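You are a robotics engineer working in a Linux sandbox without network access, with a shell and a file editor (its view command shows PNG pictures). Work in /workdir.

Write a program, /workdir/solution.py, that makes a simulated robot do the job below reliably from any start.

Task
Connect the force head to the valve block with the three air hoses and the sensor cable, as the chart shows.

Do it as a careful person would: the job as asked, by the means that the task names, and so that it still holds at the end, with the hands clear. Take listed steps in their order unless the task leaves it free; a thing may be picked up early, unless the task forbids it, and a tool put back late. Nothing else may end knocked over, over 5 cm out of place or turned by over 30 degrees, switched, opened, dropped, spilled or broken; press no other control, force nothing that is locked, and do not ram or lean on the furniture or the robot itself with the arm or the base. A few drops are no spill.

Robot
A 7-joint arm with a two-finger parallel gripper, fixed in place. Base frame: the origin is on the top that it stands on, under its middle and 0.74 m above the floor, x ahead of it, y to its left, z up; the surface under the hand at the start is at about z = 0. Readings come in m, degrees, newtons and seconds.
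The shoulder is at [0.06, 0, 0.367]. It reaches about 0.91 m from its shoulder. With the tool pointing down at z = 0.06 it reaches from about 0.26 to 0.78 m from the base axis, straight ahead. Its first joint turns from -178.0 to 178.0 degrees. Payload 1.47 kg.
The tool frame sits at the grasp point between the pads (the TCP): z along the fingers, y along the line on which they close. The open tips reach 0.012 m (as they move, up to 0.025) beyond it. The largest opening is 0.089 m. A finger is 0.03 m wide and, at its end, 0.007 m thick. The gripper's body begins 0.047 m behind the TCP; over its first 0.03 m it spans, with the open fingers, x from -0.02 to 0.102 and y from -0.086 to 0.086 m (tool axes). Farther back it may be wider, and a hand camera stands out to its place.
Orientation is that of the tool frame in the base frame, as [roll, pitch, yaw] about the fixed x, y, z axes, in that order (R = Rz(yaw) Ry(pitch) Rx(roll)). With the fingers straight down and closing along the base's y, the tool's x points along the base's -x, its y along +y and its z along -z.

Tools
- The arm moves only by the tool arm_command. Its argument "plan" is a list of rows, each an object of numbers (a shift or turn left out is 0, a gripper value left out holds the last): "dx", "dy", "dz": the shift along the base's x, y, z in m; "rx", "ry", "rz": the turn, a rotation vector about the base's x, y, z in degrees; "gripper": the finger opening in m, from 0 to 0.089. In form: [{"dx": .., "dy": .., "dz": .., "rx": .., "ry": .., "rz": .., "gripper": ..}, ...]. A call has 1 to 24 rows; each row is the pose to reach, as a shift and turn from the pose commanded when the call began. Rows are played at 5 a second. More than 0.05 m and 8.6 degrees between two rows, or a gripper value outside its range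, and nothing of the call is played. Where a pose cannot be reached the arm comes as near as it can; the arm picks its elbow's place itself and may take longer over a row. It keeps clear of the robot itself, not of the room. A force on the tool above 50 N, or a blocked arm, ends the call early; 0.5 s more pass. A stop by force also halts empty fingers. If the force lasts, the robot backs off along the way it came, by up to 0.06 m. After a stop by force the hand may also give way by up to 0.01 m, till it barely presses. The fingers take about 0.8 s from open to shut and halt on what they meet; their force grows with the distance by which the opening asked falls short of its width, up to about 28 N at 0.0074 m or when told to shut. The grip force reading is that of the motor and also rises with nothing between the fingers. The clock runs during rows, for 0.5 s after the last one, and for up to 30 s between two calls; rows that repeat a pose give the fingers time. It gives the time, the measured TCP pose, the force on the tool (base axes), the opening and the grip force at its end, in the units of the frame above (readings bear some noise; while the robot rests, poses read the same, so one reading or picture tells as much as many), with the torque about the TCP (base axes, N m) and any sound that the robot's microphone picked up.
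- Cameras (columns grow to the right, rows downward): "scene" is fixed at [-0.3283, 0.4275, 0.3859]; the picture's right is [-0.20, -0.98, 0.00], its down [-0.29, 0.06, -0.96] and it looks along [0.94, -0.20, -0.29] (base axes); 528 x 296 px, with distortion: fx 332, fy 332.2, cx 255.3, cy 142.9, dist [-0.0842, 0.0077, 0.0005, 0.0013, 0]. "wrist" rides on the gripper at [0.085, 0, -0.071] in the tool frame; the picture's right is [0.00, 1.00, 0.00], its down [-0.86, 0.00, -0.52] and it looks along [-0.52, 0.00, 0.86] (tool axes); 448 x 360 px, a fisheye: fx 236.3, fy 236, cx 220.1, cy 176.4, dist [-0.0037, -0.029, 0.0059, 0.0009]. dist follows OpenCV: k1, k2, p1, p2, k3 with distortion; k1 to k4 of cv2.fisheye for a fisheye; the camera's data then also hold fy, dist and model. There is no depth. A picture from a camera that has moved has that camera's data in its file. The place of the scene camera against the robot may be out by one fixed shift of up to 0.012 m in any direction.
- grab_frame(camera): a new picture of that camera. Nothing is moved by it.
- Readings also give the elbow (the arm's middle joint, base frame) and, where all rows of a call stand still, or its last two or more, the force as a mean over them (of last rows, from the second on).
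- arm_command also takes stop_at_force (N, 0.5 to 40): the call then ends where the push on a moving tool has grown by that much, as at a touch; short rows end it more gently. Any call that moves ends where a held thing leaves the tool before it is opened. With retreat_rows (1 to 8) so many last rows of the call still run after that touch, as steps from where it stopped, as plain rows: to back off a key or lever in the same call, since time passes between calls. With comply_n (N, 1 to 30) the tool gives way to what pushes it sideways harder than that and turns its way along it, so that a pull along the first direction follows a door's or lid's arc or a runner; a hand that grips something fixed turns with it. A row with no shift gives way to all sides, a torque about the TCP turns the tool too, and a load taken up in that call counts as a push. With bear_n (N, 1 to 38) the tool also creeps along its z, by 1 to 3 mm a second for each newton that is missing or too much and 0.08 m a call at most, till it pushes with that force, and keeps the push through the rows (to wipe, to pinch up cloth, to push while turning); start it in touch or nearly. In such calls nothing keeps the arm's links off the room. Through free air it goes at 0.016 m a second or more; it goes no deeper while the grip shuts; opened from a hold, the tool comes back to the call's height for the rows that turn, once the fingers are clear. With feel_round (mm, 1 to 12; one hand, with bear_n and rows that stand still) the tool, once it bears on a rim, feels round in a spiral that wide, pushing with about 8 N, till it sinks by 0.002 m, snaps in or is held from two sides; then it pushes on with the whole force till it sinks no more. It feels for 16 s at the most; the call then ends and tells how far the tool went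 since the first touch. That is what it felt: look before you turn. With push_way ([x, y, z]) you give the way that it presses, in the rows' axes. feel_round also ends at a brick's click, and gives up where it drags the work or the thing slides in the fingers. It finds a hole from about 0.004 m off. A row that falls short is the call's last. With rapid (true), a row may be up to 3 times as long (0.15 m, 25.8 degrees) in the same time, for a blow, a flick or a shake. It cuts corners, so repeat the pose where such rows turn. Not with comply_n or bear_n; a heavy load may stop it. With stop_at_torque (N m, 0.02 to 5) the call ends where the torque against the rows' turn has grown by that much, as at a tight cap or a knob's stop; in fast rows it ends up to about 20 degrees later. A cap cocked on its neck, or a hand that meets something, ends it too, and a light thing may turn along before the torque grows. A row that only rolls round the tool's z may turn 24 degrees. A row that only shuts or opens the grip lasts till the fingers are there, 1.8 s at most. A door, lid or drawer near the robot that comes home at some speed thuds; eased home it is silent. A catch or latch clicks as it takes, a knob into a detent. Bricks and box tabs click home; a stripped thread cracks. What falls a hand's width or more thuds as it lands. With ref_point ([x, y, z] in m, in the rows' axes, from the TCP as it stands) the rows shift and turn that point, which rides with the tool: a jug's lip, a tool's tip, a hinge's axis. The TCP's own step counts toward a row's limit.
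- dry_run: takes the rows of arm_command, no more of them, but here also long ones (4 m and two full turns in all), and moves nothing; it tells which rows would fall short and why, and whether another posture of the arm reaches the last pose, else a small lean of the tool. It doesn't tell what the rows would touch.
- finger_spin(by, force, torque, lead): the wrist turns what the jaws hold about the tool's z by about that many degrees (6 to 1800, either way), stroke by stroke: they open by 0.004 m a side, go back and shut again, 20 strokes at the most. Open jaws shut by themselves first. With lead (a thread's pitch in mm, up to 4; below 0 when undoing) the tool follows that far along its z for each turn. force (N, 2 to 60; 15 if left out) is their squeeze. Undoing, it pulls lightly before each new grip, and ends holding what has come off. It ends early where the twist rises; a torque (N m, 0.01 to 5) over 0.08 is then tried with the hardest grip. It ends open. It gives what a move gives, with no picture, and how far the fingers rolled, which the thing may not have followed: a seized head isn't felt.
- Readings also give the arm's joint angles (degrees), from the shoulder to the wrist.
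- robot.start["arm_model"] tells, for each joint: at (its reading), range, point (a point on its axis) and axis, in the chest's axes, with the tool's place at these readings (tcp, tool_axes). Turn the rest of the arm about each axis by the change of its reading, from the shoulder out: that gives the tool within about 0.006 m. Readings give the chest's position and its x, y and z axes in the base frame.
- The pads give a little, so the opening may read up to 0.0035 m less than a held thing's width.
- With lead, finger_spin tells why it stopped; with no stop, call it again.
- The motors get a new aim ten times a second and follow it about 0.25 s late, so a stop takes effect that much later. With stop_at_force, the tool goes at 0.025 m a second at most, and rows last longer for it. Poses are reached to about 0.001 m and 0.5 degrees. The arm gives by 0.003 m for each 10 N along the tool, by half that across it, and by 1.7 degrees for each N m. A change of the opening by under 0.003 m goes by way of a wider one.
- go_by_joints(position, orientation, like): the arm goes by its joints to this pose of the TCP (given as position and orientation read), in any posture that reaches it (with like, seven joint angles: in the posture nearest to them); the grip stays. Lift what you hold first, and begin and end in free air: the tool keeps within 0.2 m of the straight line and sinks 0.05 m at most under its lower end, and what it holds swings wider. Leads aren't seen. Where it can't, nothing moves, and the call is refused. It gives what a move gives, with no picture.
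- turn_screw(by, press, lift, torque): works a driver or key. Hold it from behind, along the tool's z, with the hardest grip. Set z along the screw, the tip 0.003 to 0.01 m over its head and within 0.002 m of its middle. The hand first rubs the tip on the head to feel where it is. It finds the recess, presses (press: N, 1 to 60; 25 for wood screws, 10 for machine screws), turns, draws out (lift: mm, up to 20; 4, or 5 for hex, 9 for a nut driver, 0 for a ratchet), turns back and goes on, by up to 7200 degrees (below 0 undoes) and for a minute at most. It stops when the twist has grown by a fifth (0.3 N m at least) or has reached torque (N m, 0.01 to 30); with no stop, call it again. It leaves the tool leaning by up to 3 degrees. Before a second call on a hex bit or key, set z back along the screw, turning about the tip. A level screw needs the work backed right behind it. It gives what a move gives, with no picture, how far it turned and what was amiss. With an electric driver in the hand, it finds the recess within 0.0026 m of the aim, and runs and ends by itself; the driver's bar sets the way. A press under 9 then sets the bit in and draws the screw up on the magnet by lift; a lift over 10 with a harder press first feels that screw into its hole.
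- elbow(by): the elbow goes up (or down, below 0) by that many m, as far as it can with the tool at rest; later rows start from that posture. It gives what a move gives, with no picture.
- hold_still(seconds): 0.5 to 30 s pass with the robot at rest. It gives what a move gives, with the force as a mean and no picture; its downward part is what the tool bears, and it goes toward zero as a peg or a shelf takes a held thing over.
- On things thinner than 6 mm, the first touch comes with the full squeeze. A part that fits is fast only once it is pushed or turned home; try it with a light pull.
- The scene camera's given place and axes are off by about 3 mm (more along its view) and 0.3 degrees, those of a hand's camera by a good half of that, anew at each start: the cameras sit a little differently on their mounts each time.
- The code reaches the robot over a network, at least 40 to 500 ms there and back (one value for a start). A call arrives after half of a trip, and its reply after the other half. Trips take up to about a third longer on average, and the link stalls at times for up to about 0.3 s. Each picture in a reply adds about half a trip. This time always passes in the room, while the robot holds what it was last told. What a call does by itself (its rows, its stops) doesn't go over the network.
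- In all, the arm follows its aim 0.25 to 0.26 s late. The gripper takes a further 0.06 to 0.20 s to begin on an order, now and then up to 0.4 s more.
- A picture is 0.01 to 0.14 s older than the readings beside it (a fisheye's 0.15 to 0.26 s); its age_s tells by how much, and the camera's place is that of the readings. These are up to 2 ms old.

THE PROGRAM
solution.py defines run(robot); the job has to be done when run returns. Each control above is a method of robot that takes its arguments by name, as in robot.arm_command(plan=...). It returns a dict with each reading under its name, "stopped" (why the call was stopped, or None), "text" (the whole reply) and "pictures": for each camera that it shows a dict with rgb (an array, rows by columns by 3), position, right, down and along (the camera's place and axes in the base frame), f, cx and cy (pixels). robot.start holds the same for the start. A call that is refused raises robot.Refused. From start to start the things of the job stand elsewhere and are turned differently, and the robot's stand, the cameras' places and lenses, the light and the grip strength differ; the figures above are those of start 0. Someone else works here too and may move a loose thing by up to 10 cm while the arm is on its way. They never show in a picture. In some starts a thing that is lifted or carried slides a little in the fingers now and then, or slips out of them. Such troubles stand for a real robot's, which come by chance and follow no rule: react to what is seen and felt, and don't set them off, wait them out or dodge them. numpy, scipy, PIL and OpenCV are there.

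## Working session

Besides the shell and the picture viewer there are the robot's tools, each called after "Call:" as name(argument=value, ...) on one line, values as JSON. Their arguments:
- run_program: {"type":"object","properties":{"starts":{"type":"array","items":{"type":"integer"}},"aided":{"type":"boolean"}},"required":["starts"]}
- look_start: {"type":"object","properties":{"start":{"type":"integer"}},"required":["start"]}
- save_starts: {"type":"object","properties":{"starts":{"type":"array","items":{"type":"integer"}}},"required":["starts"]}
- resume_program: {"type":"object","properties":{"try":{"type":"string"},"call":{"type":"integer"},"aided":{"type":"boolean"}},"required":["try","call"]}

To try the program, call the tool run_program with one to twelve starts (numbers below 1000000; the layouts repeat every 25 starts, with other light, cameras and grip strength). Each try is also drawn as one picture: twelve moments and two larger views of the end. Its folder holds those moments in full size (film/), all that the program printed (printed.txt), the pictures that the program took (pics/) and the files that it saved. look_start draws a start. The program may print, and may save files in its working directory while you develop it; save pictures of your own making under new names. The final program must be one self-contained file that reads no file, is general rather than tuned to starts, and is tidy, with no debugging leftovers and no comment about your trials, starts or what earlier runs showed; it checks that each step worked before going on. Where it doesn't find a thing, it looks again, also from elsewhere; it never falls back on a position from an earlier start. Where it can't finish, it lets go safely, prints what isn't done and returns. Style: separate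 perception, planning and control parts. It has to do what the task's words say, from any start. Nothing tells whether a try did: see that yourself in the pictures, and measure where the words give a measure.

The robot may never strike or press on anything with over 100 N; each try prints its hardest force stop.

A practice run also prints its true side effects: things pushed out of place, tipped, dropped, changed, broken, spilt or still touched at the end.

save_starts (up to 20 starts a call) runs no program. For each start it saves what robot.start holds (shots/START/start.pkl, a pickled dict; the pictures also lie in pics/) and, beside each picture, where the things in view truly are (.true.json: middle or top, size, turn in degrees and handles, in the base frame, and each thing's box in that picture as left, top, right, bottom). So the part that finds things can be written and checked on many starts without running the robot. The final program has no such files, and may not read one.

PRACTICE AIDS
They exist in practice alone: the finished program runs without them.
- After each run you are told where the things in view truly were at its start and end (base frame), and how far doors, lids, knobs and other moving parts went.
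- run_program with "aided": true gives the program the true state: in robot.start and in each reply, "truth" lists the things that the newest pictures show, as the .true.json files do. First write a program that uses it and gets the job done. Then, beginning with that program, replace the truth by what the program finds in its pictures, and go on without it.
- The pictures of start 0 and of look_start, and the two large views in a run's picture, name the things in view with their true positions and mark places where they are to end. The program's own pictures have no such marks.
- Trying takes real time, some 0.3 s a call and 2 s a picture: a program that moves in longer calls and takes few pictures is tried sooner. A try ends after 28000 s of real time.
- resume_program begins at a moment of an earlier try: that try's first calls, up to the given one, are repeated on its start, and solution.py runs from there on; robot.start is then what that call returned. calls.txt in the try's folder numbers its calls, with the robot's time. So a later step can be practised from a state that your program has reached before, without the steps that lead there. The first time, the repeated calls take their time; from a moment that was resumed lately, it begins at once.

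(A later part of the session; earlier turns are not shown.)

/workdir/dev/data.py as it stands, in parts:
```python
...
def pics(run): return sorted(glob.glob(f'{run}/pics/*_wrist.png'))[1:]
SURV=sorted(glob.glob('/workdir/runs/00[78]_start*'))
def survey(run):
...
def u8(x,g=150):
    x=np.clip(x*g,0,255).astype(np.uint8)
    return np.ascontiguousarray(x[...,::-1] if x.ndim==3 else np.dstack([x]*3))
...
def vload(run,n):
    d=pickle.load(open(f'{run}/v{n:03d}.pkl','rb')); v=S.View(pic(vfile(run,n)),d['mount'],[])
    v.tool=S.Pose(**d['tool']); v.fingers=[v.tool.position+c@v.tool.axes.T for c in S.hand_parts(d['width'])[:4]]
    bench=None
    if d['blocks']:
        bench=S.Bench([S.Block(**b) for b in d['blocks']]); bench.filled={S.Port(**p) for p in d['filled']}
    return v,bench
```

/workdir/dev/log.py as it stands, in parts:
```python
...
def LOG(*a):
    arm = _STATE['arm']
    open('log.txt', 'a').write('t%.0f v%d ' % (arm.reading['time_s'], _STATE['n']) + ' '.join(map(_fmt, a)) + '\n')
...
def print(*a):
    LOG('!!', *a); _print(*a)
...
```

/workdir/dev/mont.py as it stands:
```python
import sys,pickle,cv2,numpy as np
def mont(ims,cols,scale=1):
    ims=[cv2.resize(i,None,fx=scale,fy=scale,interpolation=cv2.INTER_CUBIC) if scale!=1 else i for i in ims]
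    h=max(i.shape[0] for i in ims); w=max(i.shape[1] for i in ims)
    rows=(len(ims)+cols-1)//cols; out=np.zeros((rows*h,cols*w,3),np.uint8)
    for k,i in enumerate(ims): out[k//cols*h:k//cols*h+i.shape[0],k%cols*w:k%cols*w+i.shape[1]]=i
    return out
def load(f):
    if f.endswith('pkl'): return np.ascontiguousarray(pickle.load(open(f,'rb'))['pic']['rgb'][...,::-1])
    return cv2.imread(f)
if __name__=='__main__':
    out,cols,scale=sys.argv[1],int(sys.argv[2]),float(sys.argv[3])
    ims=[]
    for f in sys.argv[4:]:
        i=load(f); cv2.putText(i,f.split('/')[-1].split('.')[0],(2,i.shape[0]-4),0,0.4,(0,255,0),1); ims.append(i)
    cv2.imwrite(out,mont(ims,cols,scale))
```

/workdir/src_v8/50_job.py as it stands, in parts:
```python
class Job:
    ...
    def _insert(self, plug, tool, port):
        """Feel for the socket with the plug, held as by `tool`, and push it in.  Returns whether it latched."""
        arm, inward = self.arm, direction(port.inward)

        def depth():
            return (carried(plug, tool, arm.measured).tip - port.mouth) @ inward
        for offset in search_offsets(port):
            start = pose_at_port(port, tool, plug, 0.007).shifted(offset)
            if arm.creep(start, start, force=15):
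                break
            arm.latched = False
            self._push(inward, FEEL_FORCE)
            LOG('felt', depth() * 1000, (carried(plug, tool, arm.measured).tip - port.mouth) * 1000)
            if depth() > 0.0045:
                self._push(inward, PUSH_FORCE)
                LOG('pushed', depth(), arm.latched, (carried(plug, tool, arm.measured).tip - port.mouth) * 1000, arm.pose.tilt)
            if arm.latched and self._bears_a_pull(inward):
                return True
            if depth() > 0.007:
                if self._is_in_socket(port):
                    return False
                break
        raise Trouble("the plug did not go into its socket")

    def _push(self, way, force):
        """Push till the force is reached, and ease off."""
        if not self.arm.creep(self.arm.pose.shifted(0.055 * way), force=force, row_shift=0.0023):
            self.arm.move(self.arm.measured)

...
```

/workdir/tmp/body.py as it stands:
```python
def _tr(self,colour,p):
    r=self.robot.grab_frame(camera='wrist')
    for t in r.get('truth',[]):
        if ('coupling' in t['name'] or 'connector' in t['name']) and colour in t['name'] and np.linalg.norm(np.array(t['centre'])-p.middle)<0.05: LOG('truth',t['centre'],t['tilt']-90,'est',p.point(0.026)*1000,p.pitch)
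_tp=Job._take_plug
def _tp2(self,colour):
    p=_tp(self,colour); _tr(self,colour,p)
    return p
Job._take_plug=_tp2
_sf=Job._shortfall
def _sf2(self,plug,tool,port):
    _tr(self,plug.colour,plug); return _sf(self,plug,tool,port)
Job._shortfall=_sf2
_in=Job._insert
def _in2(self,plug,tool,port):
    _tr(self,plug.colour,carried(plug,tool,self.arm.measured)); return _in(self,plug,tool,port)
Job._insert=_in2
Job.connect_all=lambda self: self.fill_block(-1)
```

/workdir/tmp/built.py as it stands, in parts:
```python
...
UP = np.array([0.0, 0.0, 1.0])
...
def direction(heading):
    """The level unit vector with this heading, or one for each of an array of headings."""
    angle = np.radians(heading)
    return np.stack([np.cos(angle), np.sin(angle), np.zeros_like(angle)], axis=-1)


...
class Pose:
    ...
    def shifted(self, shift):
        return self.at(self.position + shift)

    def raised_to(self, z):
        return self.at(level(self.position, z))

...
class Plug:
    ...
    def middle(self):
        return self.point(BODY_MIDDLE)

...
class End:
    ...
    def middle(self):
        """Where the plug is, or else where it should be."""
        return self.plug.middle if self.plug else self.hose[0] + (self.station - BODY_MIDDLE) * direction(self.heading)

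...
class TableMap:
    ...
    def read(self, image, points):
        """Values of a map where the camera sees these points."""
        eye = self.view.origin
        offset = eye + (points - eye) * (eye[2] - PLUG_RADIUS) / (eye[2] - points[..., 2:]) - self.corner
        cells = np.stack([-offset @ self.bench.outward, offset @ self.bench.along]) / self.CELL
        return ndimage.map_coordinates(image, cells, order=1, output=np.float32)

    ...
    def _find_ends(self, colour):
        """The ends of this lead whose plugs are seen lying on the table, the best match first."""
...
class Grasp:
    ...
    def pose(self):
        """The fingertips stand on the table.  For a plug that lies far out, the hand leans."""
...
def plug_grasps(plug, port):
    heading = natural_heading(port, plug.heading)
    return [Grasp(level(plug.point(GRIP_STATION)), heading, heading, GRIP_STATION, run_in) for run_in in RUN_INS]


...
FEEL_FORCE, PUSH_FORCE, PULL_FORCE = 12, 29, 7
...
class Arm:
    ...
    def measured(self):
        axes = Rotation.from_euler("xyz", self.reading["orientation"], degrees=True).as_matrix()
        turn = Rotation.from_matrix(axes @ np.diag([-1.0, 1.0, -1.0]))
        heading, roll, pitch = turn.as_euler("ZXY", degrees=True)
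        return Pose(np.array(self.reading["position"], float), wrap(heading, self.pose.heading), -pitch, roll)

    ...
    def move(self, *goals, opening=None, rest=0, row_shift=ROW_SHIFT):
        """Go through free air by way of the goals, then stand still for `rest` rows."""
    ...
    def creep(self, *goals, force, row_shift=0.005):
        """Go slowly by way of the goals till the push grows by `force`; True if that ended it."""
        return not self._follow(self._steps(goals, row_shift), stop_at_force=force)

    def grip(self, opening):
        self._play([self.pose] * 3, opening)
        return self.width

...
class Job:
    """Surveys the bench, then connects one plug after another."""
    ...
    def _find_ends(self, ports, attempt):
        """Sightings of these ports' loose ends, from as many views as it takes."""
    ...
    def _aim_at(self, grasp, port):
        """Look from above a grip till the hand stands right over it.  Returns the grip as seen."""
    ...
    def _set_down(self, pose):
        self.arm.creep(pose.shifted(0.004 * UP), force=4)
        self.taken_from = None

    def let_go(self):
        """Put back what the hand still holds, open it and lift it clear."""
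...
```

```bash
cd /workdir && python - <<'EOF'
import re
p='src/50_job.py'; s=open(p).read()
s=s.replace("""            self._push(inward, FEEL_FORCE)
            LOG('felt'""","""            self._push(inward, FEEL_FORCE)
            if 0.0012 < depth() < 0.0045:
                # The nose has stuck in the socket's mouth, which has drawn it toward the middle.
                arm.move(arm.measured)
                self._push(inward, FEEL_FORCE)
            LOG('felt'""")
open(p,'w').write(s)
EOF
grep -E "v(32|36|38|42) " runs/035_start633/log.txt | grep -E "option|plan" | cut -c1-200;  grep -E "v3[67] " runs/035_start633/log.txt | grep -vE "option|plan" | cut -c1-200; grep -E "v(43|45|49|50|51|55) " runs/031_start608/log.txt | cut -c1-200; python dev/show.py 3 1.3 035_633:32,36,38,42 031_608:45,49,51,55,59
```

```text
t358 v32    option yellow 2.14 0.87 [0.0000 0.0000 1.20] Plug([0.43 0.39 0.0075] h44.0 s0.49) G(0.278 0.274 t0 h33 st0.221 f33 r0) G(0.475 0.401 t0 h21 st0.221 f21 r0)
t358 v32    option red 1.61 0.0000 [1.50 0.0000 0.0000] Plug([0.49 0.55 0.0075] h45.3 s0.55) G(0.481 0.542 t0 h45 st0.035 f45 r0) None
t358 v32    option blue 3.15 0.0000 [1.50 0.45 1.00] Plug([0.53 0.49 0.0075] h35.3 s0.62) G(0.518 0.481 t0 h35 st0.035 f35 r0) None
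t358 v32    option black 2.71 0.0000 [2.10 0.45 0.0000] Plug([0.53 0.43 0.0075] h27.8 s0.73) G(0.518 0.428 t0 h28 st0.035 f28 r0) None
t358 v32 plan red 1 G(0.481 0.542 t0 h45 st0.035 f45 r0) None
t405 v36    option yellow 2.23 0.96 [0.0000 1.20] Plug([0.43 0.39 0.0075] h44.4 s0.47) G(0.261 0.259 t0 h16 st0.237 f16 r0) G(0.433 0.413 t0 h39 st0.237 f39 r0)
t405 v36    option blue 2.70 0.0000 [1.50 1.00] Plug([0.52 0.48 0.0075] h36.4 s0.63) G(0.512 0.479 t0 h36 st0.035 f36 r0) None
t405 v36    option black 2.26 0.0000 [2.10 0.0000] Plug([0.52 0.43 0.0075] h28.0 s0.71) G(0.512 0.426 t0 h28 st0.035 f28 r0) None
t405 v36 plan yellow 1 G(0.261 0.259 t0 h16 st0.237 f16 r0) G(0.433 0.413 t0 h39 st0.237 f39 r0)
t417 v38    option yellow 3.07 1.76 [0.0000 1.20] Plug([0.43 0.39 0.0075] h44.1 s0.46) G(0.377 0.343 t0 h28 st0.093 f39 r0) G(0.493 0.514 t0 h16 st0.093 f27 r0)
t417 v38    option blue 2.70 0.0000 [1.50 1.00] Plug([0.52 0.48 0.0075] h35.9 s0.63) G(0.512 0.479 t0 h36 st0.035 f36 r0) None
t417 v38    option black 2.26 0.0000 [2.10 0.0000] Plug([0.52 0.43 0.0075] h27.9 s0.69) G(0.512 0.426 t0 h28 st0.035 f28 r0) None
t417 v38 plan black 1 G(0.512 0.426 t0 h28 st0.035 f28 r0) None
t466 v42    option yellow 1.80 1.43 [0.0000] Plug([0.43 0.39 0.0075] h59.1 s0.34) G(0.325 0.253 t0 h-125 st0.197 f44 r0) G(0.488 0.415 t0 h-151 st0.197 f18 r0)
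t466 v42    option blue 1.70 0.0000 [1.50] Plug([0.52 0.48 0.0075] h35.9 s0.63) G(0.512 0.479 t0 h36 st0.035 f36 r0) None
t466 v42 plan blue 1 G(0.512 0.479 t0 h36 st0.035 f36 r0) None
t412 v37 seen None None [37.90 -5.30 15.20 157.10 2.80 28.60 -145.40]
t412 v37 !! Trouble with the yellow lead's plug on the far block: it cannot be taken where it was seen.
t448 v43    option yellow 2.50 1.23 [0.0000 0.0000 1.20] Plug([0.60 0.50 0.0075] h43.7 s0.56) G(0.426 0.383 t0 h-145 st0.237 f24 r0) G(0.433 0.413 t0 h-130 st0.237 f39 r0)
t448 v43    option red 1.61 0.0000 [1.50 0.0000 0.0000] Plug([0.50 0.55 0.0075] h42.3 s0.59) G(0.497 0.544 t0 h42 st0.035 f42 r0) None
t448 v43    option blue 3.65 0.0000 [1.50 0.45 1.50] Plug([0.52 0.49 0.0075] h36.4 s0.63) G(0.518 0.486 t0 h36 st0.035 f36 r0) None
t448 v43    option black 1.59 0.85 [0.45 0.14 0.0000] Plug([0.73 0.55 0.0075] h26.7 s0.61) G(0.563 0.465 t0 h31 st0.213 f20 r0) G(0.467 0.434 t0 h16 st0.213 f5 r0)
t448 v43 plan black 1 G(0.563 0.465 t0 h31 st0.213 f20 r0) G(0.467 0.434 t0 h16 st0.213 f5 r0)
t487 v45    option yellow 1.57 2.23 [0.0000 0.0000 0.0000] Plug([0.51 0.45 0.0075] h13.4 s0.55) G(0.333 0.419 t0 h14 st0.205 f14 r0) G(0.486 0.409 t0 h18 st0.205 f18 r0)
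t487 v45    option red 1.16 0.0000 [1.05 0.0000 0.0000] Plug([0.50 0.55 0.0075] h43.3 s0.59) G(0.495 0.543 t0 h43 st0.035 f43 r0) None
t487 v45    option blue 5.60 0.0000 [2.70 1.05 1.65] Plug([0.51 0.50 0.0075] h38.3 s0.63) G(0.500 0.492 t0 h38 st0.035 f38 r0) None
t487 v45    option black 1.16 0.0000 [1.05 0.45 0.0000] Plug([0.64 0.48 0.0075] h6.8 s0.70) G(0.634 0.476 t14 h7 st0.035 f7 r0) None
t487 v45 plan black 1 G(0.634 0.476 t14 h7 st0.035 f7 r0) None
t530 v49    option yellow 0.52 0.45 [0.0000 0.0000] Plug([0.50 0.42 0.0075] h4.8 s0.38) G(0.489 0.421 t0 h5 st0.035 f5 r50) None
t530 v49    option red 1.16 0.0000 [1.05 0.0000] Plug([0.50 0.55 0.0075] h42.0 s0.58) G(0.492 0.541 t0 h42 st0.035 f42 r0) None
t530 v49    option blue 3.45 0.0000 [2.20 1.05] Plug([0.49 0.50 0.0075] h33.2 s0.64) G(0.485 0.493 t0 h33 st0.035 f33 r0) None
t530 v49 plan yellow 1 G(0.489 0.421 t0 h5 st0.035 f5 r50) None
t536 v50 seen None None [38.90 37.60 6.70 94.40 -5.30 48.90 -137.30]
t536 v50 !! Trouble with the yellow lead's plug on the far block: it cannot be taken where it was seen.
t541 v51    option yellow 1.87 2.16 [0.0000 0.0000] Plug([0.50 0.42 0.0075] h4.8 s0.37) G(0.335 0.427 t0 h-1 st0.189 f-1 r0) G(0.484 0.427 t0 h21 st0.189 f21 r0)
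t541 v51    option red 1.16 0.0000 [1.05 0.0000] Plug([0.50 0.55 0.0075] h42.0 s0.57) G(0.492 0.541 t0 h42 st0.035 f42 r0) None
t541 v51    option blue 3.95 0.0000 [2.70 1.05] Plug([0.49 0.50 0.0075] h33.6 s0.66) G(0.485 0.493 t0 h34 st0.035 f34 r0) None
t541 v51 plan red 1 G(0.492 0.541 t0 h42 st0.035 f42 r0) None
t586 v55    option yellow 1.43 1.06 [0.0000] Plug([0.51 0.37 0.0075] h6.9 s0.43) G(0.289 0.377 t0 h46 st0.253 f46 r0) G(0.424 0.402 t0 h42 st0.253 f42 r0)
t586 v55    option blue 1.25 0.0000 [1.05] Plug([0.47 0.50 0.0075] h32.1 s0.68) G(0.463 0.490 t0 h32 st0.035 f32 r0) None
t586 v55 plan blue 1 G(0.463 0.490 t0 h32 st0.035 f32 r0) None
```

View /workdir/tmp/m.png

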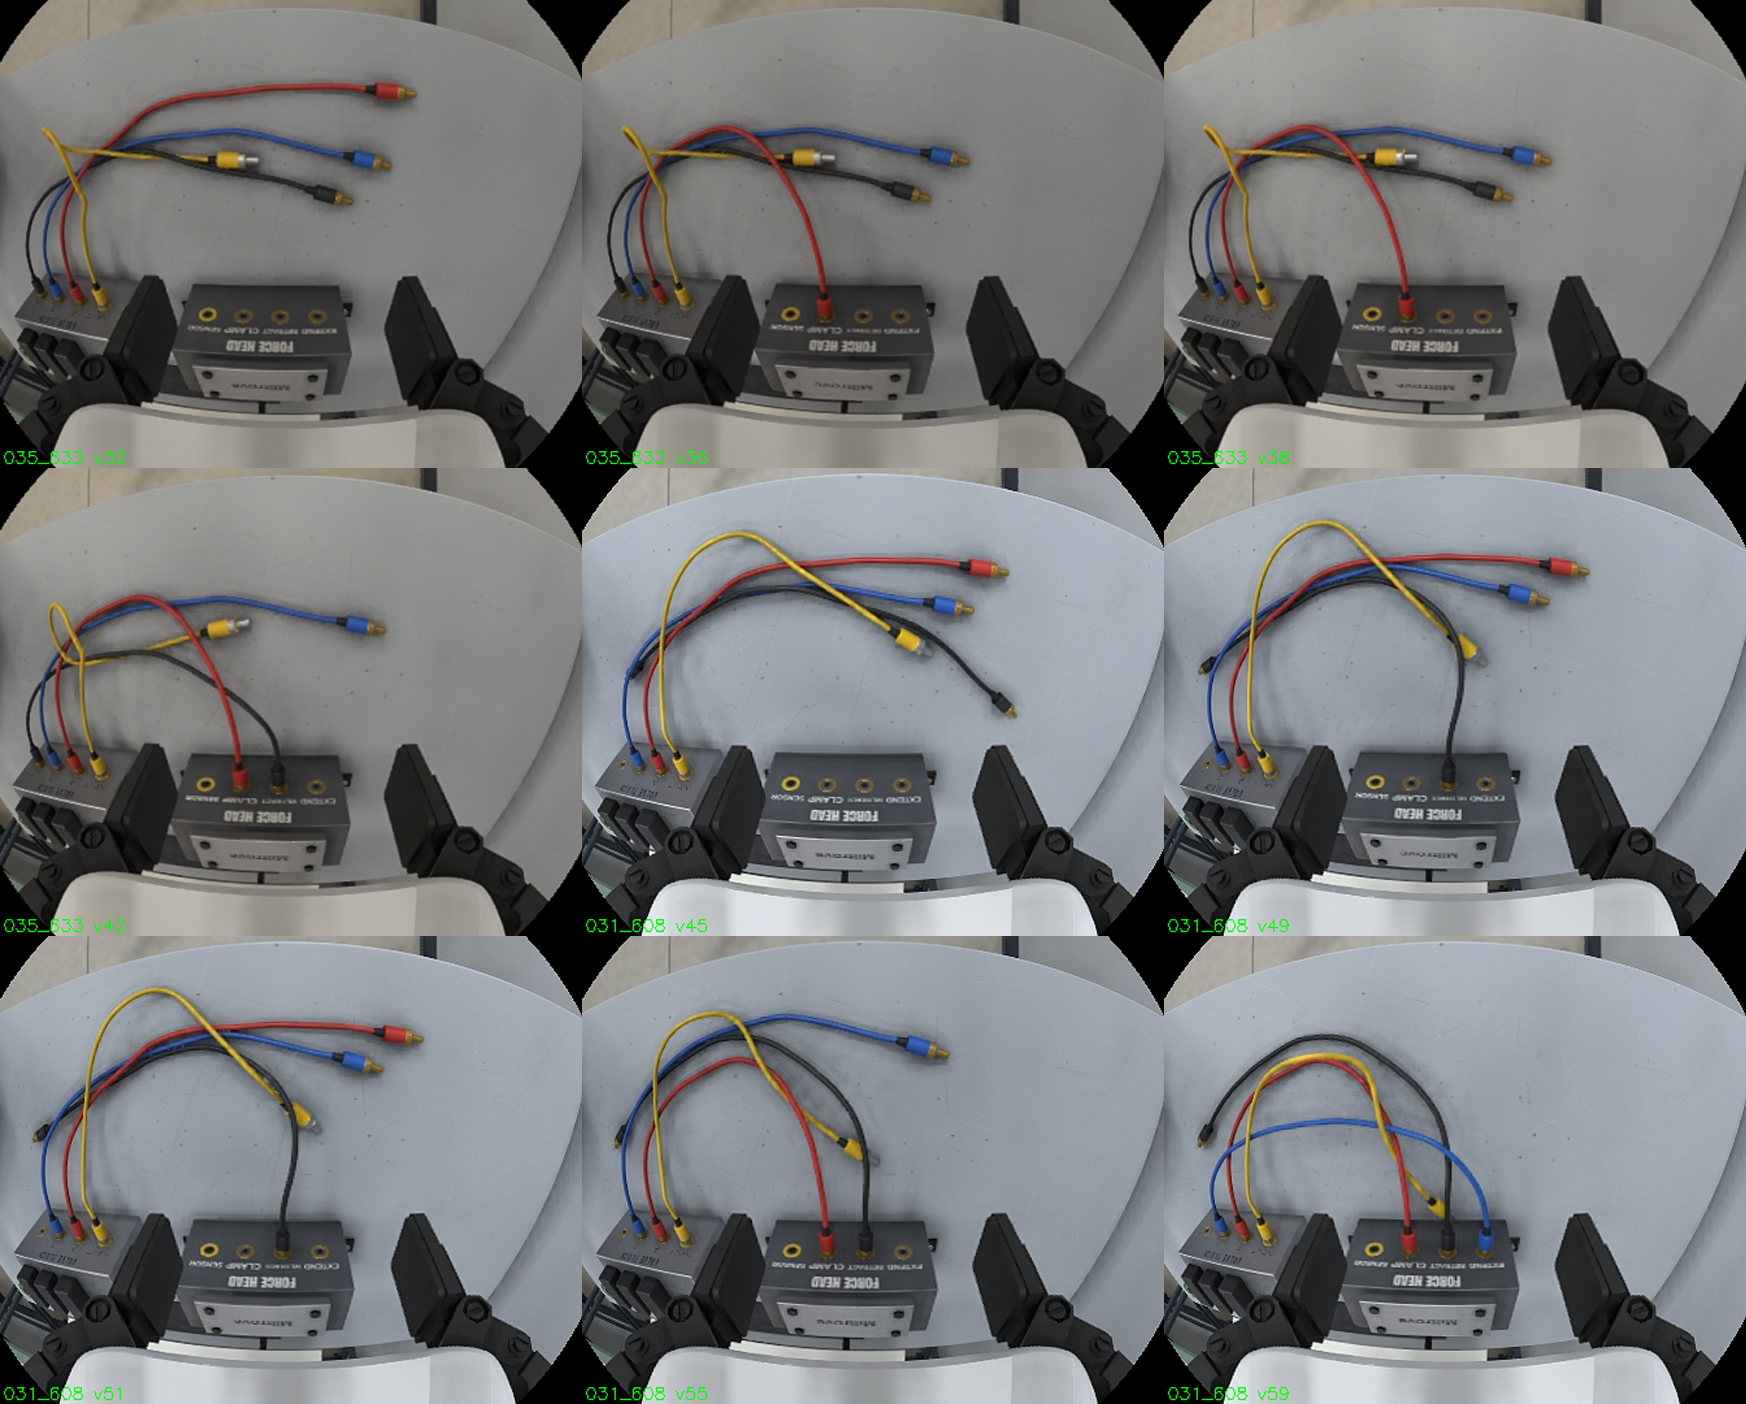

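```bash
cd /workdir && cat dev/data.py | head -60; cat > dev/t_crowd.py <<'EOF'
# far-side decisions in which the innermost open port is not simply connected
from data import *
import re,glob,sys
W={'yellow':[0,3],'red':[1,2],'blue':[2,0],'black':[3,1]}
order=['yellow','red','black','blue']
ims=[]
for d in sorted(sum((glob.glob('/workdir/runs/'+p.replace('_','_start')) for p in sys.argv[1:]),[])):
    seen=set()
    for l in open(d+'/log.txt'):
        m=re.match(r't(\d+) v(\d+) plan (\w+) 1 (.*)',l)
        if not m: continue
        n=int(m[2]); v,bench=vload(d,n)
        inner=[c for c in order if not any(q.side==1 and q.colour==c for q in bench.filled)][0]
        if inner in seen or (m[3]==inner and m[4].strip().endswith('None')): continue
        seen.add(inner)
        im=u8(v.rgb)[50:250,0:380].copy(); im=cv2.resize(im,None,fx=1.15,fy=1.15)
        cv2.putText(im,f"{d[-12:-9]}_{d[-3:]}:{n} {inner} -> {m[3]} {'conn' if m[4].strip().endswith('None') else 'relay'}",(2,14),0,0.5,(0,255,0),1); ims.append(im)
print(len(ims))
for k in range(0,len(ims),20): cv2.imwrite(f'/workdir/tmp/m{k//20}.png',mont(ims[k:k+20],4,1))
EOF
cd dev && python t_crowd.py '031_*' '035_*'
```

```text
import glob,json,cv2,numpy as np,sys,os,types,re,pickle
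sys.path.insert(0,os.path.dirname(__file__))
from mont import mont
np.set_printoptions(precision=4,suppress=True,linewidth=170)
def build():
    src=''.join(open(f).read() for f in sorted(glob.glob('/workdir/src/*.py')))
    open('/workdir/tmp/built.py','w').write(src)
    m=types.ModuleType('S'); sys.modules['S']=m; m.DEBUG=[]; m.LOG=lambda *a:None; exec(compile(src,'/workdir/tmp/built.py','exec'),m.__dict__); return m
S=build()
def pic(f):
    d=json.load(open(f[:-4]+'.json')); d['rgb']=cv2.imread(f)[...,::-1]; return d
def pics(run): return sorted(glob.glob(f'{run}/pics/*_wrist.png'))[1:]
SURV=sorted(glob.glob('/workdir/runs/00[78]_start*'))
def survey(run):
    c=run+'/cal.pkl'
    F=pics(run)
    if not os.path.exists(c):
        V=[view(f) for f in F[:6]]
        b,m,n=S.calibrate(V,S.find_blocks(V[0])); pickle.dump(([(x.centre,x.inward) for x in b],m),open(c,'wb'))
    b,m=pickle.load(open(c,'rb'))
    return [S.Block(*x) for x in b],m,F
def u8(x,g=150):
    x=np.clip(x*g,0,255).astype(np.uint8)
    return np.ascontiguousarray(x[...,::-1] if x.ndim==3 else np.dstack([x]*3))
def truth(start):
    return json.load(open(f'/workdir/shots/{start}/pics/000_scene.true.json'))['things']
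def toolpose(v):
    """tool position/axes from a view's given camera"""
    l=np.radians(S.CAMERA_LEAN)
    C=np.array([[0,1,0],[-np.cos(l),0,-np.sin(l)],[-np.sin(l),0,np.cos(l)]]).T
    A=v.given_axes@C.T
    return v.given_origin-A@S.CAMERA_IN_TOOL,A
def handparts(v,w):
    p,A=toolpose(v); return [p+c@A.T for c in S.hand_parts(w)[:4]]
def drawplug(im,v,p,sc=1,col=(0,255,0)):
    a,b=(v.project(np.array([p.tip,p.point(0.053)]))+.5)*sc-.5
    cv2.line(im,tuple((a*16).astype(int)),tuple((b*16).astype(int)),col,1,cv2.LINE_AA,4); cv2.circle(im,tuple((a*16).astype(int)),32,col,1,cv2.LINE_AA,4)

def view(f,m=np.zeros(6),w=0.089):
    v=S.View(pic(f),m,[]); v.fingers=handparts(v,w); return v
def drawpath(im,v,P,sc=1,col=(0,255,255)):
    cv2.polylines(im,[(((v.project(P)+.5)*sc-.5)*16).astype(np.int32)],False,col,1,cv2.LINE_AA,4)
def vfile(run,n): return sorted(glob.glob(f'{run}/pics/*_wrist.png'))[n]
def vload(run,n):
    d=pickle.load(open(f'{run}/v{n:03d}.pkl','rb')); v=S.View(pic(vfile(run,n)),d['mount'],[])
    v.tool=S.Pose(**d['tool']); v.fingers=[v.tool.position+c@v.tool.axes.T for c in S.hand_parts(d['width'])[:4]]
    bench=None
    if d['blocks']:
        bench=S.Bench([S.Block(**b) for b in d['blocks']]); bench.filled={S.Port(**p) for p in d['filled']}
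    return v,bench
28
```

View /workdir/tmp/m0.png

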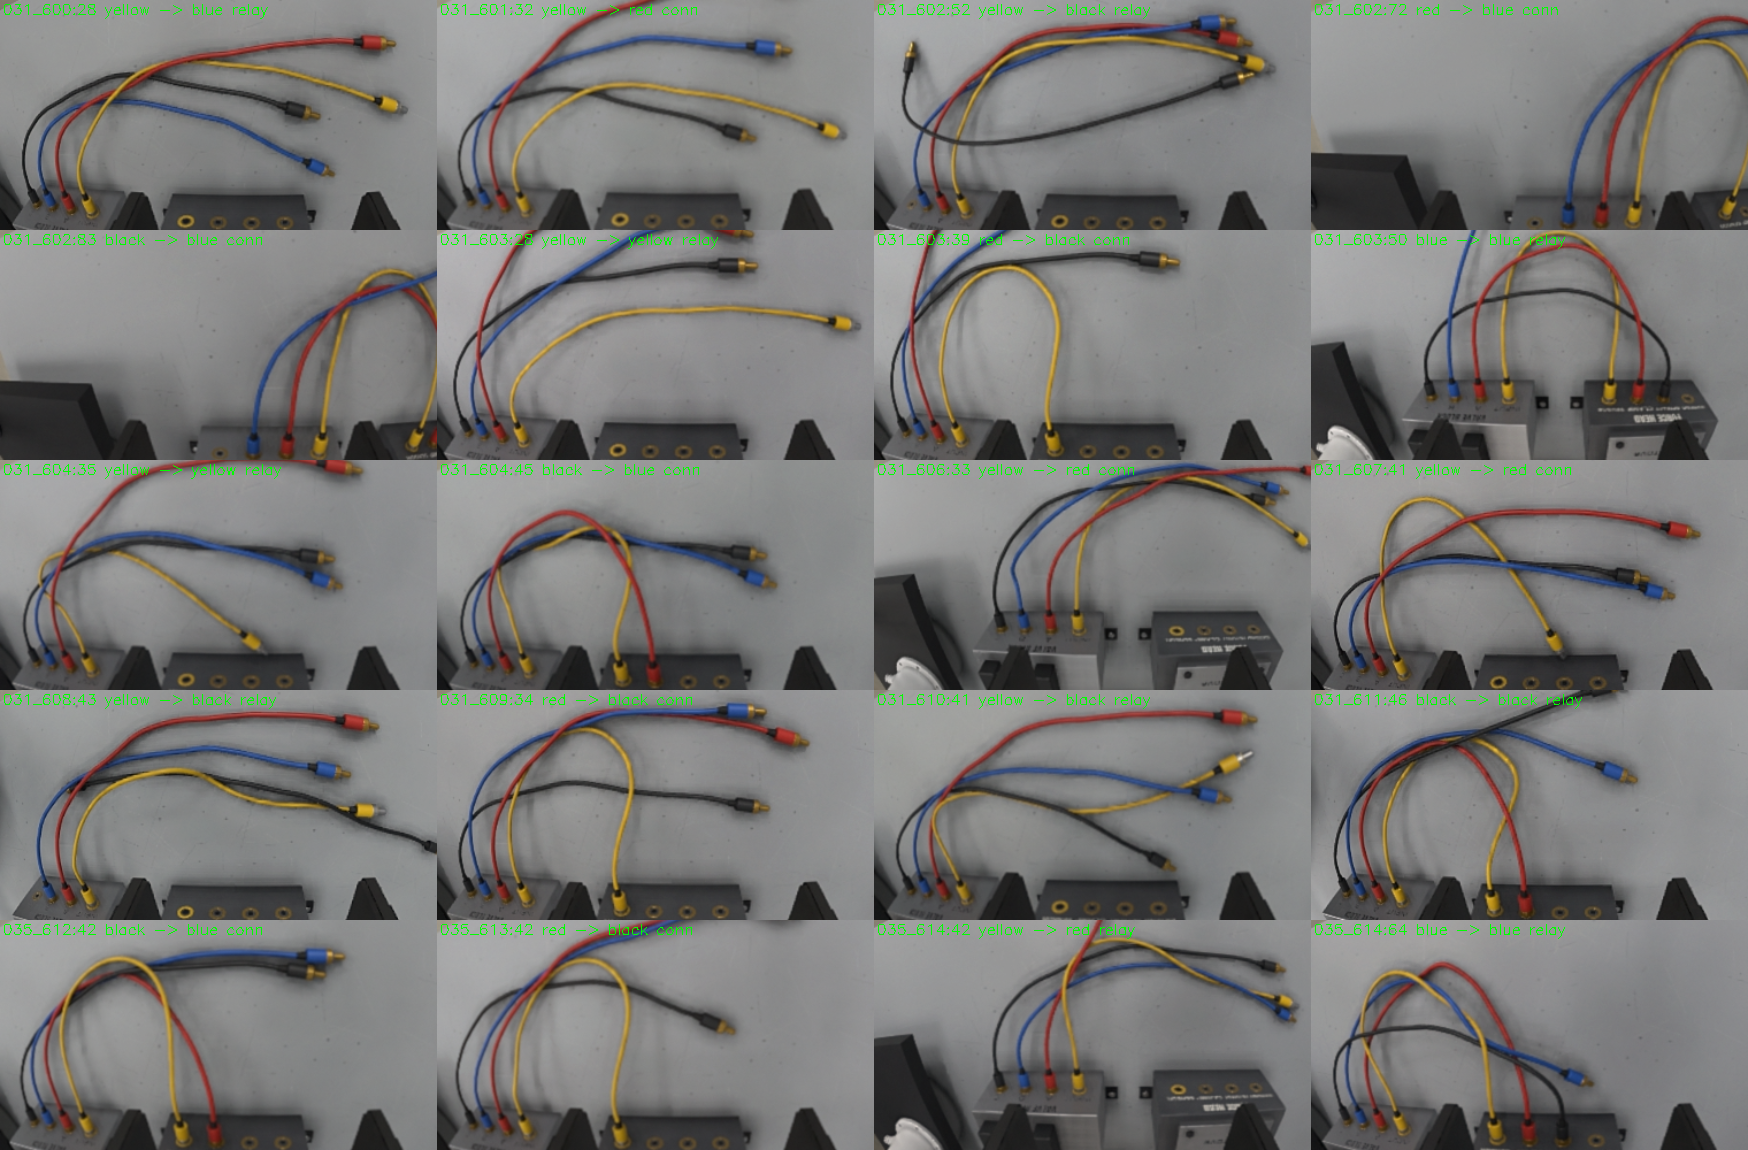

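```bash
cd /workdir && cat dev/t_relay.py | head -40; cd dev; python t_relay.py '031_*' '035_*' 2>&1 | tail -70; cd ..; cat > tmp/body4.py <<'EOF'
def _tr(self,colour,near):
    r=self.robot.grab_frame(camera='wrist')
    for t in r.get('truth',[]):
        if ('coupling' in t['name'] or 'connector' in t['name']) and colour in t['name'] and np.linalg.norm(np.array(t['centre'])-near)<0.08: LOG('truth',np.array(t['centre'])*1000,t['tilt']-90)
def _ca(self):
    arm=self.arm
    for colour,h in (('red',0.005),('red',0.006),('red',0.007),('blue',0.008),('blue',0.009),('blue',0.0065)):
        port=[p for p in self.ports if (p.colour,p.side)==(colour,1)][0]
        s=self._find_ends([port],0)[0]
        g=self._aim_at(plug_grasps(s.end.plug,port)[0],port)
        arm.move(g.pose.shifted(0.025*UP)); arm.creep(g.pose.shifted(-0.004*UP),force=3,row_shift=0.0015)
        z=arm.measured.position[2]
        arm.move(g.pose.raised_to(z+h),rest=3)
        LOG('h',(arm.measured.position[2]-z)*1000,'grip',arm.grip(0.0),(arm.measured.position[2]-z)*1000,arm.force)
        _tr(self,colour,arm.measured.position)
        p=arm.pose
        up=p.raised_to(0.12)
        arm.move(up,up.shifted(-0.05*direction(p.heading)-0.08*self.bench.outward),up,rest=2)
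        LOG('up',arm.width,arm.force); _tr(self,colour,arm.measured.position)
        arm.move(p.shifted(0.02*UP)); self._set_down(p); self.let_go()
Job.connect_all=_ca
EOF
python dev/res.py 035_633:32 tmp/body4.py
```

```text
import glob,re,sys,numpy as np
G=r'G\(([-\d.]+) ([-\d.]+) t(\d+) h(-?\d+) st([\d.]+) f(-?\d+) r(-?\d+)\)'
d=lambda a:np.array([np.cos(np.radians(a)),np.sin(np.radians(a))])
for run in sorted(sum((glob.glob('/workdir/runs/'+p) for p in sys.argv[1:]),[])):
    L=[l for l in open(run+'/log.txt') if 'option' not in l]
    plans=[i for i,l in enumerate(L) if ' plan ' in l]
    for a,b in zip(plans,plans[1:]+[len(L)]):
        w=L[a].split(); g=[np.array(x,float) for x in re.findall(G,L[a])]
        if len(g)<2 or w[4]!='-1' or not any('carried' in l for l in L[a:b]): continue
        s,r=g; mv=r[:2]-s[:2]; back=-mv@d(s[5]); side=mv@d(s[5]+90)
        car=[l.split() for l in L[a:b] if 'carried' in l]
        nxt=[L[k] for k in plans if k>a and L[k].split()[3]==w[3]][:1]
        res=''
        if nxt:
            n=np.array(re.findall(G,nxt[0])[0],float); want=r[:2]+(r[4]-0.035)*d(r[5]); got=n[:2]+(n[4]-0.035)*d(n[5])
            res='next st%.3f miss %.0f'%(n[4],np.linalg.norm(want-got)*1000)+('' if nxt[0]==L[b] else ' (later)')
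        if s[4]>0.1: print(run[-12:].replace('start',''),w[1],w[3][:3],'st%.3f back%4.0f side%4.0f turn%4.0f'%(s[4],back*1e3,side*1e3,r[5]-s[5]),'buried' if car[0][-1]=='True' else '      ','caught' if car[0][4]=='True' else '',res)
031_602 v12 bla st0.237 back  33 side -13 turn -15         next st0.197 miss 20 (later)
031_602 v26 bla st0.197 back  11 side  -5 turn -30 buried  next st0.157 miss 68
031_602 v28 bla st0.157 back   2 side -20 turn  45 buried  next st0.035 miss 63
031_603 v10 yel st0.141 back  86 side  -4 turn -15         next st0.035 miss 5
031_604 v10 blu st0.189 back   3 side  -6 turn -30         next st0.035 miss 22 (later)
031_604 v12 yel st0.101 back  61 side -38 turn  15         next st0.077 miss 37
031_605 v10 yel st0.253 back   3 side-104 turn   0         next st0.035 miss 70 (later)
031_605 v12 bla st0.109 back 114 side  22 turn -15         next st0.035 miss 3 (later)
031_605 v14 red st0.101 back  94 side -16 turn   0         next st0.035 miss 3
031_606 v10 yel st0.301 back  20 side -65 turn   0         next st0.035 miss 77
031_606 v20 bla st0.221 back -25 side  14 turn -15 buried  next st0.035 miss 81 (later)
031_607 v10 yel st0.133 back  84 side  -2 turn  15         next st0.077 miss 42
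031_607 v14 blu st0.149 back  39 side -11 turn -15         next st0.149 miss 5 (later)
031_607 v29 blu st0.149 back  -7 side -11 turn -15 buried  next st0.035 miss 3
031_608 v14 yel st0.253 back  96 side  -9 turn -30 buried  next st0.261 miss 165
031_608 v16 yel st0.261 back 132 side -36 turn -30 buried  next st0.101 miss 142
031_608 v19 yel st0.101 back 103 side  25 turn -15 buried  next st0.125 miss 112
031_608 v22 yel st0.125 back  19 side -59 turn -30         next st0.035 miss 56
031_609 v12 yel st0.165 back  -3 side -71 turn -15         next st0.035 miss 2
031_610 v17 bla st0.341 back  30 side -57 turn -30         next st0.317 miss 125
031_610 v19 bla st0.317 back  27 side  -2 turn -30         next st0.125 miss 193
031_610 v21 bla st0.125 back  33 side -46 turn -30         next st0.035 miss 10 (later)
031_611 v10 bla st0.181 back  51 side -18 turn -15         next st0.035 miss 6
031_611 v16 yel st0.149 back  18 side -45 turn -15         next st0.035 miss 4
035_612 v10 yel st0.221 back -22 side -48 turn -15         next st0.035 miss 37
035_612 v16 yel st0.101 back 138 side -16 turn   0         next st0.035 miss 3
035_613 v10 bla st0.261 back  31 side -75 turn -15         next st0.035 miss 68 (later)
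035_613 v20 yel st0.173 back  56 side -81 turn -15 buried  next st0.165 miss 5
035_613 v23 yel st0.165 back -31 side  23 turn -15         next st0.035 miss 7
035_614 v12 blu st0.133 back 117 side -16 turn  15         next st0.035 miss 106 (later)
035_614 v14 yel st0.181 back -43 side-113 turn   0         next st0.109 miss 21 (later)
035_614 v20 yel st0.109 back   3 side  15 turn   0         next st0.125 miss 5
035_614 v23 yel st0.125 back  -3 side -23 turn -45         next st0.301 miss 6
035_614 v27 yel st0.229 back  45 side  -1 turn  15 buried  next st0.035 miss 39
035_615 v14 yel st0.157 back   3 side   4 turn -30         next st0.035 miss 13
035_616 v10 yel st0.205 back  -6 side -15 turn -30         next st0.181 miss 13
035_616 v12 yel st0.181 back -23 side  11 turn -15         next st0.035 miss 8
035_617 v10 bla st0.109 back  -3 side  -9 turn -30         next st0.035 miss 0 (later)
035_617 v22 yel st0.165 back 120 side  -4 turn -15 buried  next st0.133 miss 60
035_617 v24 yel st0.133 back  74 side -47 turn   0         next st0.125 miss 70
035_617 v37 yel st0.125 back  17 side -74 turn  15         next st0.149 miss 86
035_617 v39 yel st0.149 back  93 side -59 turn -15         next st0.035 miss 90
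035_618 v32 yel st0.109 back  77 side   7 turn -30         next st0.141 miss 52
035_618 v34 yel st0.141 back -62 side -83 turn -45         next st0.035 miss 24
035_620 v12 bla st0.189 back -83 side -16 turn -15         next st0.035 miss 9 (later)
035_621 v13 yel st0.205 back -14 side -65 turn -15         next st0.035 miss 59 (later)
035_621 v15 bla st0.117 back  23 side -34 turn   0         next st0.035 miss 2 (later)
035_627 v12 bla st0.245 back  33 side -10 turn -15         next st0.035 miss 25 (later)
035_633 v14 yel st0.253 back 111 side -11 turn -30 buried  next st0.205 miss 185
035_633 v16 yel st0.205 back 211 side -12 turn -15 buried  next st0.077 miss 68
resume at call 159 160 356.1 s grab_frame
```

Call:
resume_program(try="035_start633", call=159, aided=true)

```text
start 633: the program ran to its end; ended at 537 s after 92 calls; force stops 0; side effects: none; picture: runs/039_start633/film.png
truly, at the start (base frame, m): red air hose middle [0.365, 0.435, 0.004]; red coupling middle [0.159, 0.28, 0.007], turned 123.0 degrees; blue air hose middle [0.399, 0.383, 0.004]; blue coupling middle [0.613, 0.527, 0.008], turned 42.0 degrees; blue coupling middle [0.187, 0.236, 0.007], turned 115.0 degrees; yellow sensor cable middle [0.415, 0.263, 0.003]; yellow connector middle [0.552, 0.481, 0.013], turned 106.0 degrees; yellow connector middle [0.28, 0.043, 0.007], turned 146.0 degrees; black air hose middle [0.45, 0.296, 0.005]; black coupling middle [0.635, 0.476, 0.007], turned 124.0 degrees; black coupling middle [0.267, 0.115, 0.007], turned 140.0 degrees
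truly, at the end (base frame, m): red air hose middle [0.358, 0.343, 0.016]; red coupling middle [0.492, 0.543, 0.008], turned -49.0 degrees; red coupling middle [0.385, 0.126, 0.055], turned 95.0 degrees; blue air hose middle [0.349, 0.304, 0.017]; blue coupling middle [0.515, 0.473, 0.008], turned -62.0 degrees; blue coupling middle [0.355, 0.096, 0.055], turned 99.0 degrees; yellow sensor cable middle [0.331, 0.28, 0.043]; yellow connector middle [0.419, 0.391, 0.008], turned -42.0 degrees; yellow connector middle [0.414, 0.156, 0.055], turned -134.0 degrees; black air hose middle [0.335, 0.27, 0.017]; black coupling middle [0.513, 0.43, 0.008], turned -60.0 degrees; black coupling middle [0.325, 0.067, 0.054], turned 105.0 degrees
Not done: the yellow lead's plug on the far block; the red lead's plug on the far block; the blue lead's plug on the far block; the black lead's plug on the far block
```

```bash
cd /workdir && cat runs/039_start633/log.txt | cut -c1-200; grep -i -E "left the tool|heard" runs/039_start633/replies.txt
```

```text
t366 v2 seen G(0.482 0.542 t0 h45 st0.035 f45 r0) 0.0000 [42.40 57.40 17.30 61.50 -16.20 63.10 -166.00]
t376 v2 h 5.60 grip 0.0148 5.50 [0.16 0.16 -0.0500]
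t376 v2 truth [489.00 551.00 8.00] 0
t379 v2 up 0.0148 [-0.14 0.39 -0.28]
t379 v2 truth [488.00 548.00 97.00] 0
t395 v4 seen G(0.481 0.543 t0 h43 st0.035 f43 r0) 0.0000 [41.00 57.80 20.10 61.20 -19.00 64.00 -163.30]
t406 v4 h 5.80 grip 0.0149 5.70 [-0.0500 0.0900 0.0100]
t406 v4 truth [490.00 550.00 8.00] 0
t409 v4 up 0.0149 [0.0300 0.20 -0.21]
t409 v4 truth [488.00 551.00 98.00] 0
t424 v6 seen G(0.485 0.542 t0 h42 st0.035 f42 r0) 0.0000 [40.60 58.50 20.80 60.10 -19.30 64.80 -161.00]
t436 v6 h 5.00 grip 0.0152 4.90 [0.0100 -0.0900 -0.12]
t436 v6 truth [493.00 549.00 8.00] 0
t440 v6 up 0.0152 [-0.14 0.12 -0.45]
t440 v6 truth [491.00 552.00 95.00] 0
t456 v8 seen G(0.500 0.474 t0 h34 st0.035 f34 r0) 0.0000 [32.00 48.00 21.40 79.00 -18.90 56.70 -156.60]
t467 v8 h 8.30 grip 0.0132 9.10 [-0.14 0.54 1.50]
t467 v8 truth [507.00 483.00 8.00] 0
t470 v8 up 0.0129 [-0.0900 0.60 -0.30]
t470 v8 truth [506.00 483.00 92.00] 0
t488 v10 seen G(0.502 0.471 t0 h34 st0.035 f34 r0) 0.0000 [36.60 46.70 14.20 79.90 -12.50 55.00 -160.30]
t498 v10 h 8.10 grip 0.0131 9.10 [0.0700 0.17 1.76]
t498 v10 truth [511.00 478.00 8.00] 0
t501 v10 up 0.0128 [0.20 0.31 -0.12]
t501 v10 truth [512.00 477.00 94.00] -1
t517 v12 seen G(0.502 0.471 t0 h35 st0.035 f35 r0) 0.0000 [35.50 47.30 15.80 79.30 -14.20 55.40 -159.70]
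t527 v12 h 6.90 grip 0.0152 6.90 [0.0400 0.10 -0.0900]
t527 v12 truth [511.00 477.00 8.00] 0
t530 v12 up 0.0150 [0.0500 0.46 -0.34]
t530 v12 truth [513.00 476.00 97.00] 0
t537 v12 !! Not done: the yellow lead's plug on the far block; the red lead's plug on the far block; the blue lead's plug on the far block; the black lead's plug on the far block
```

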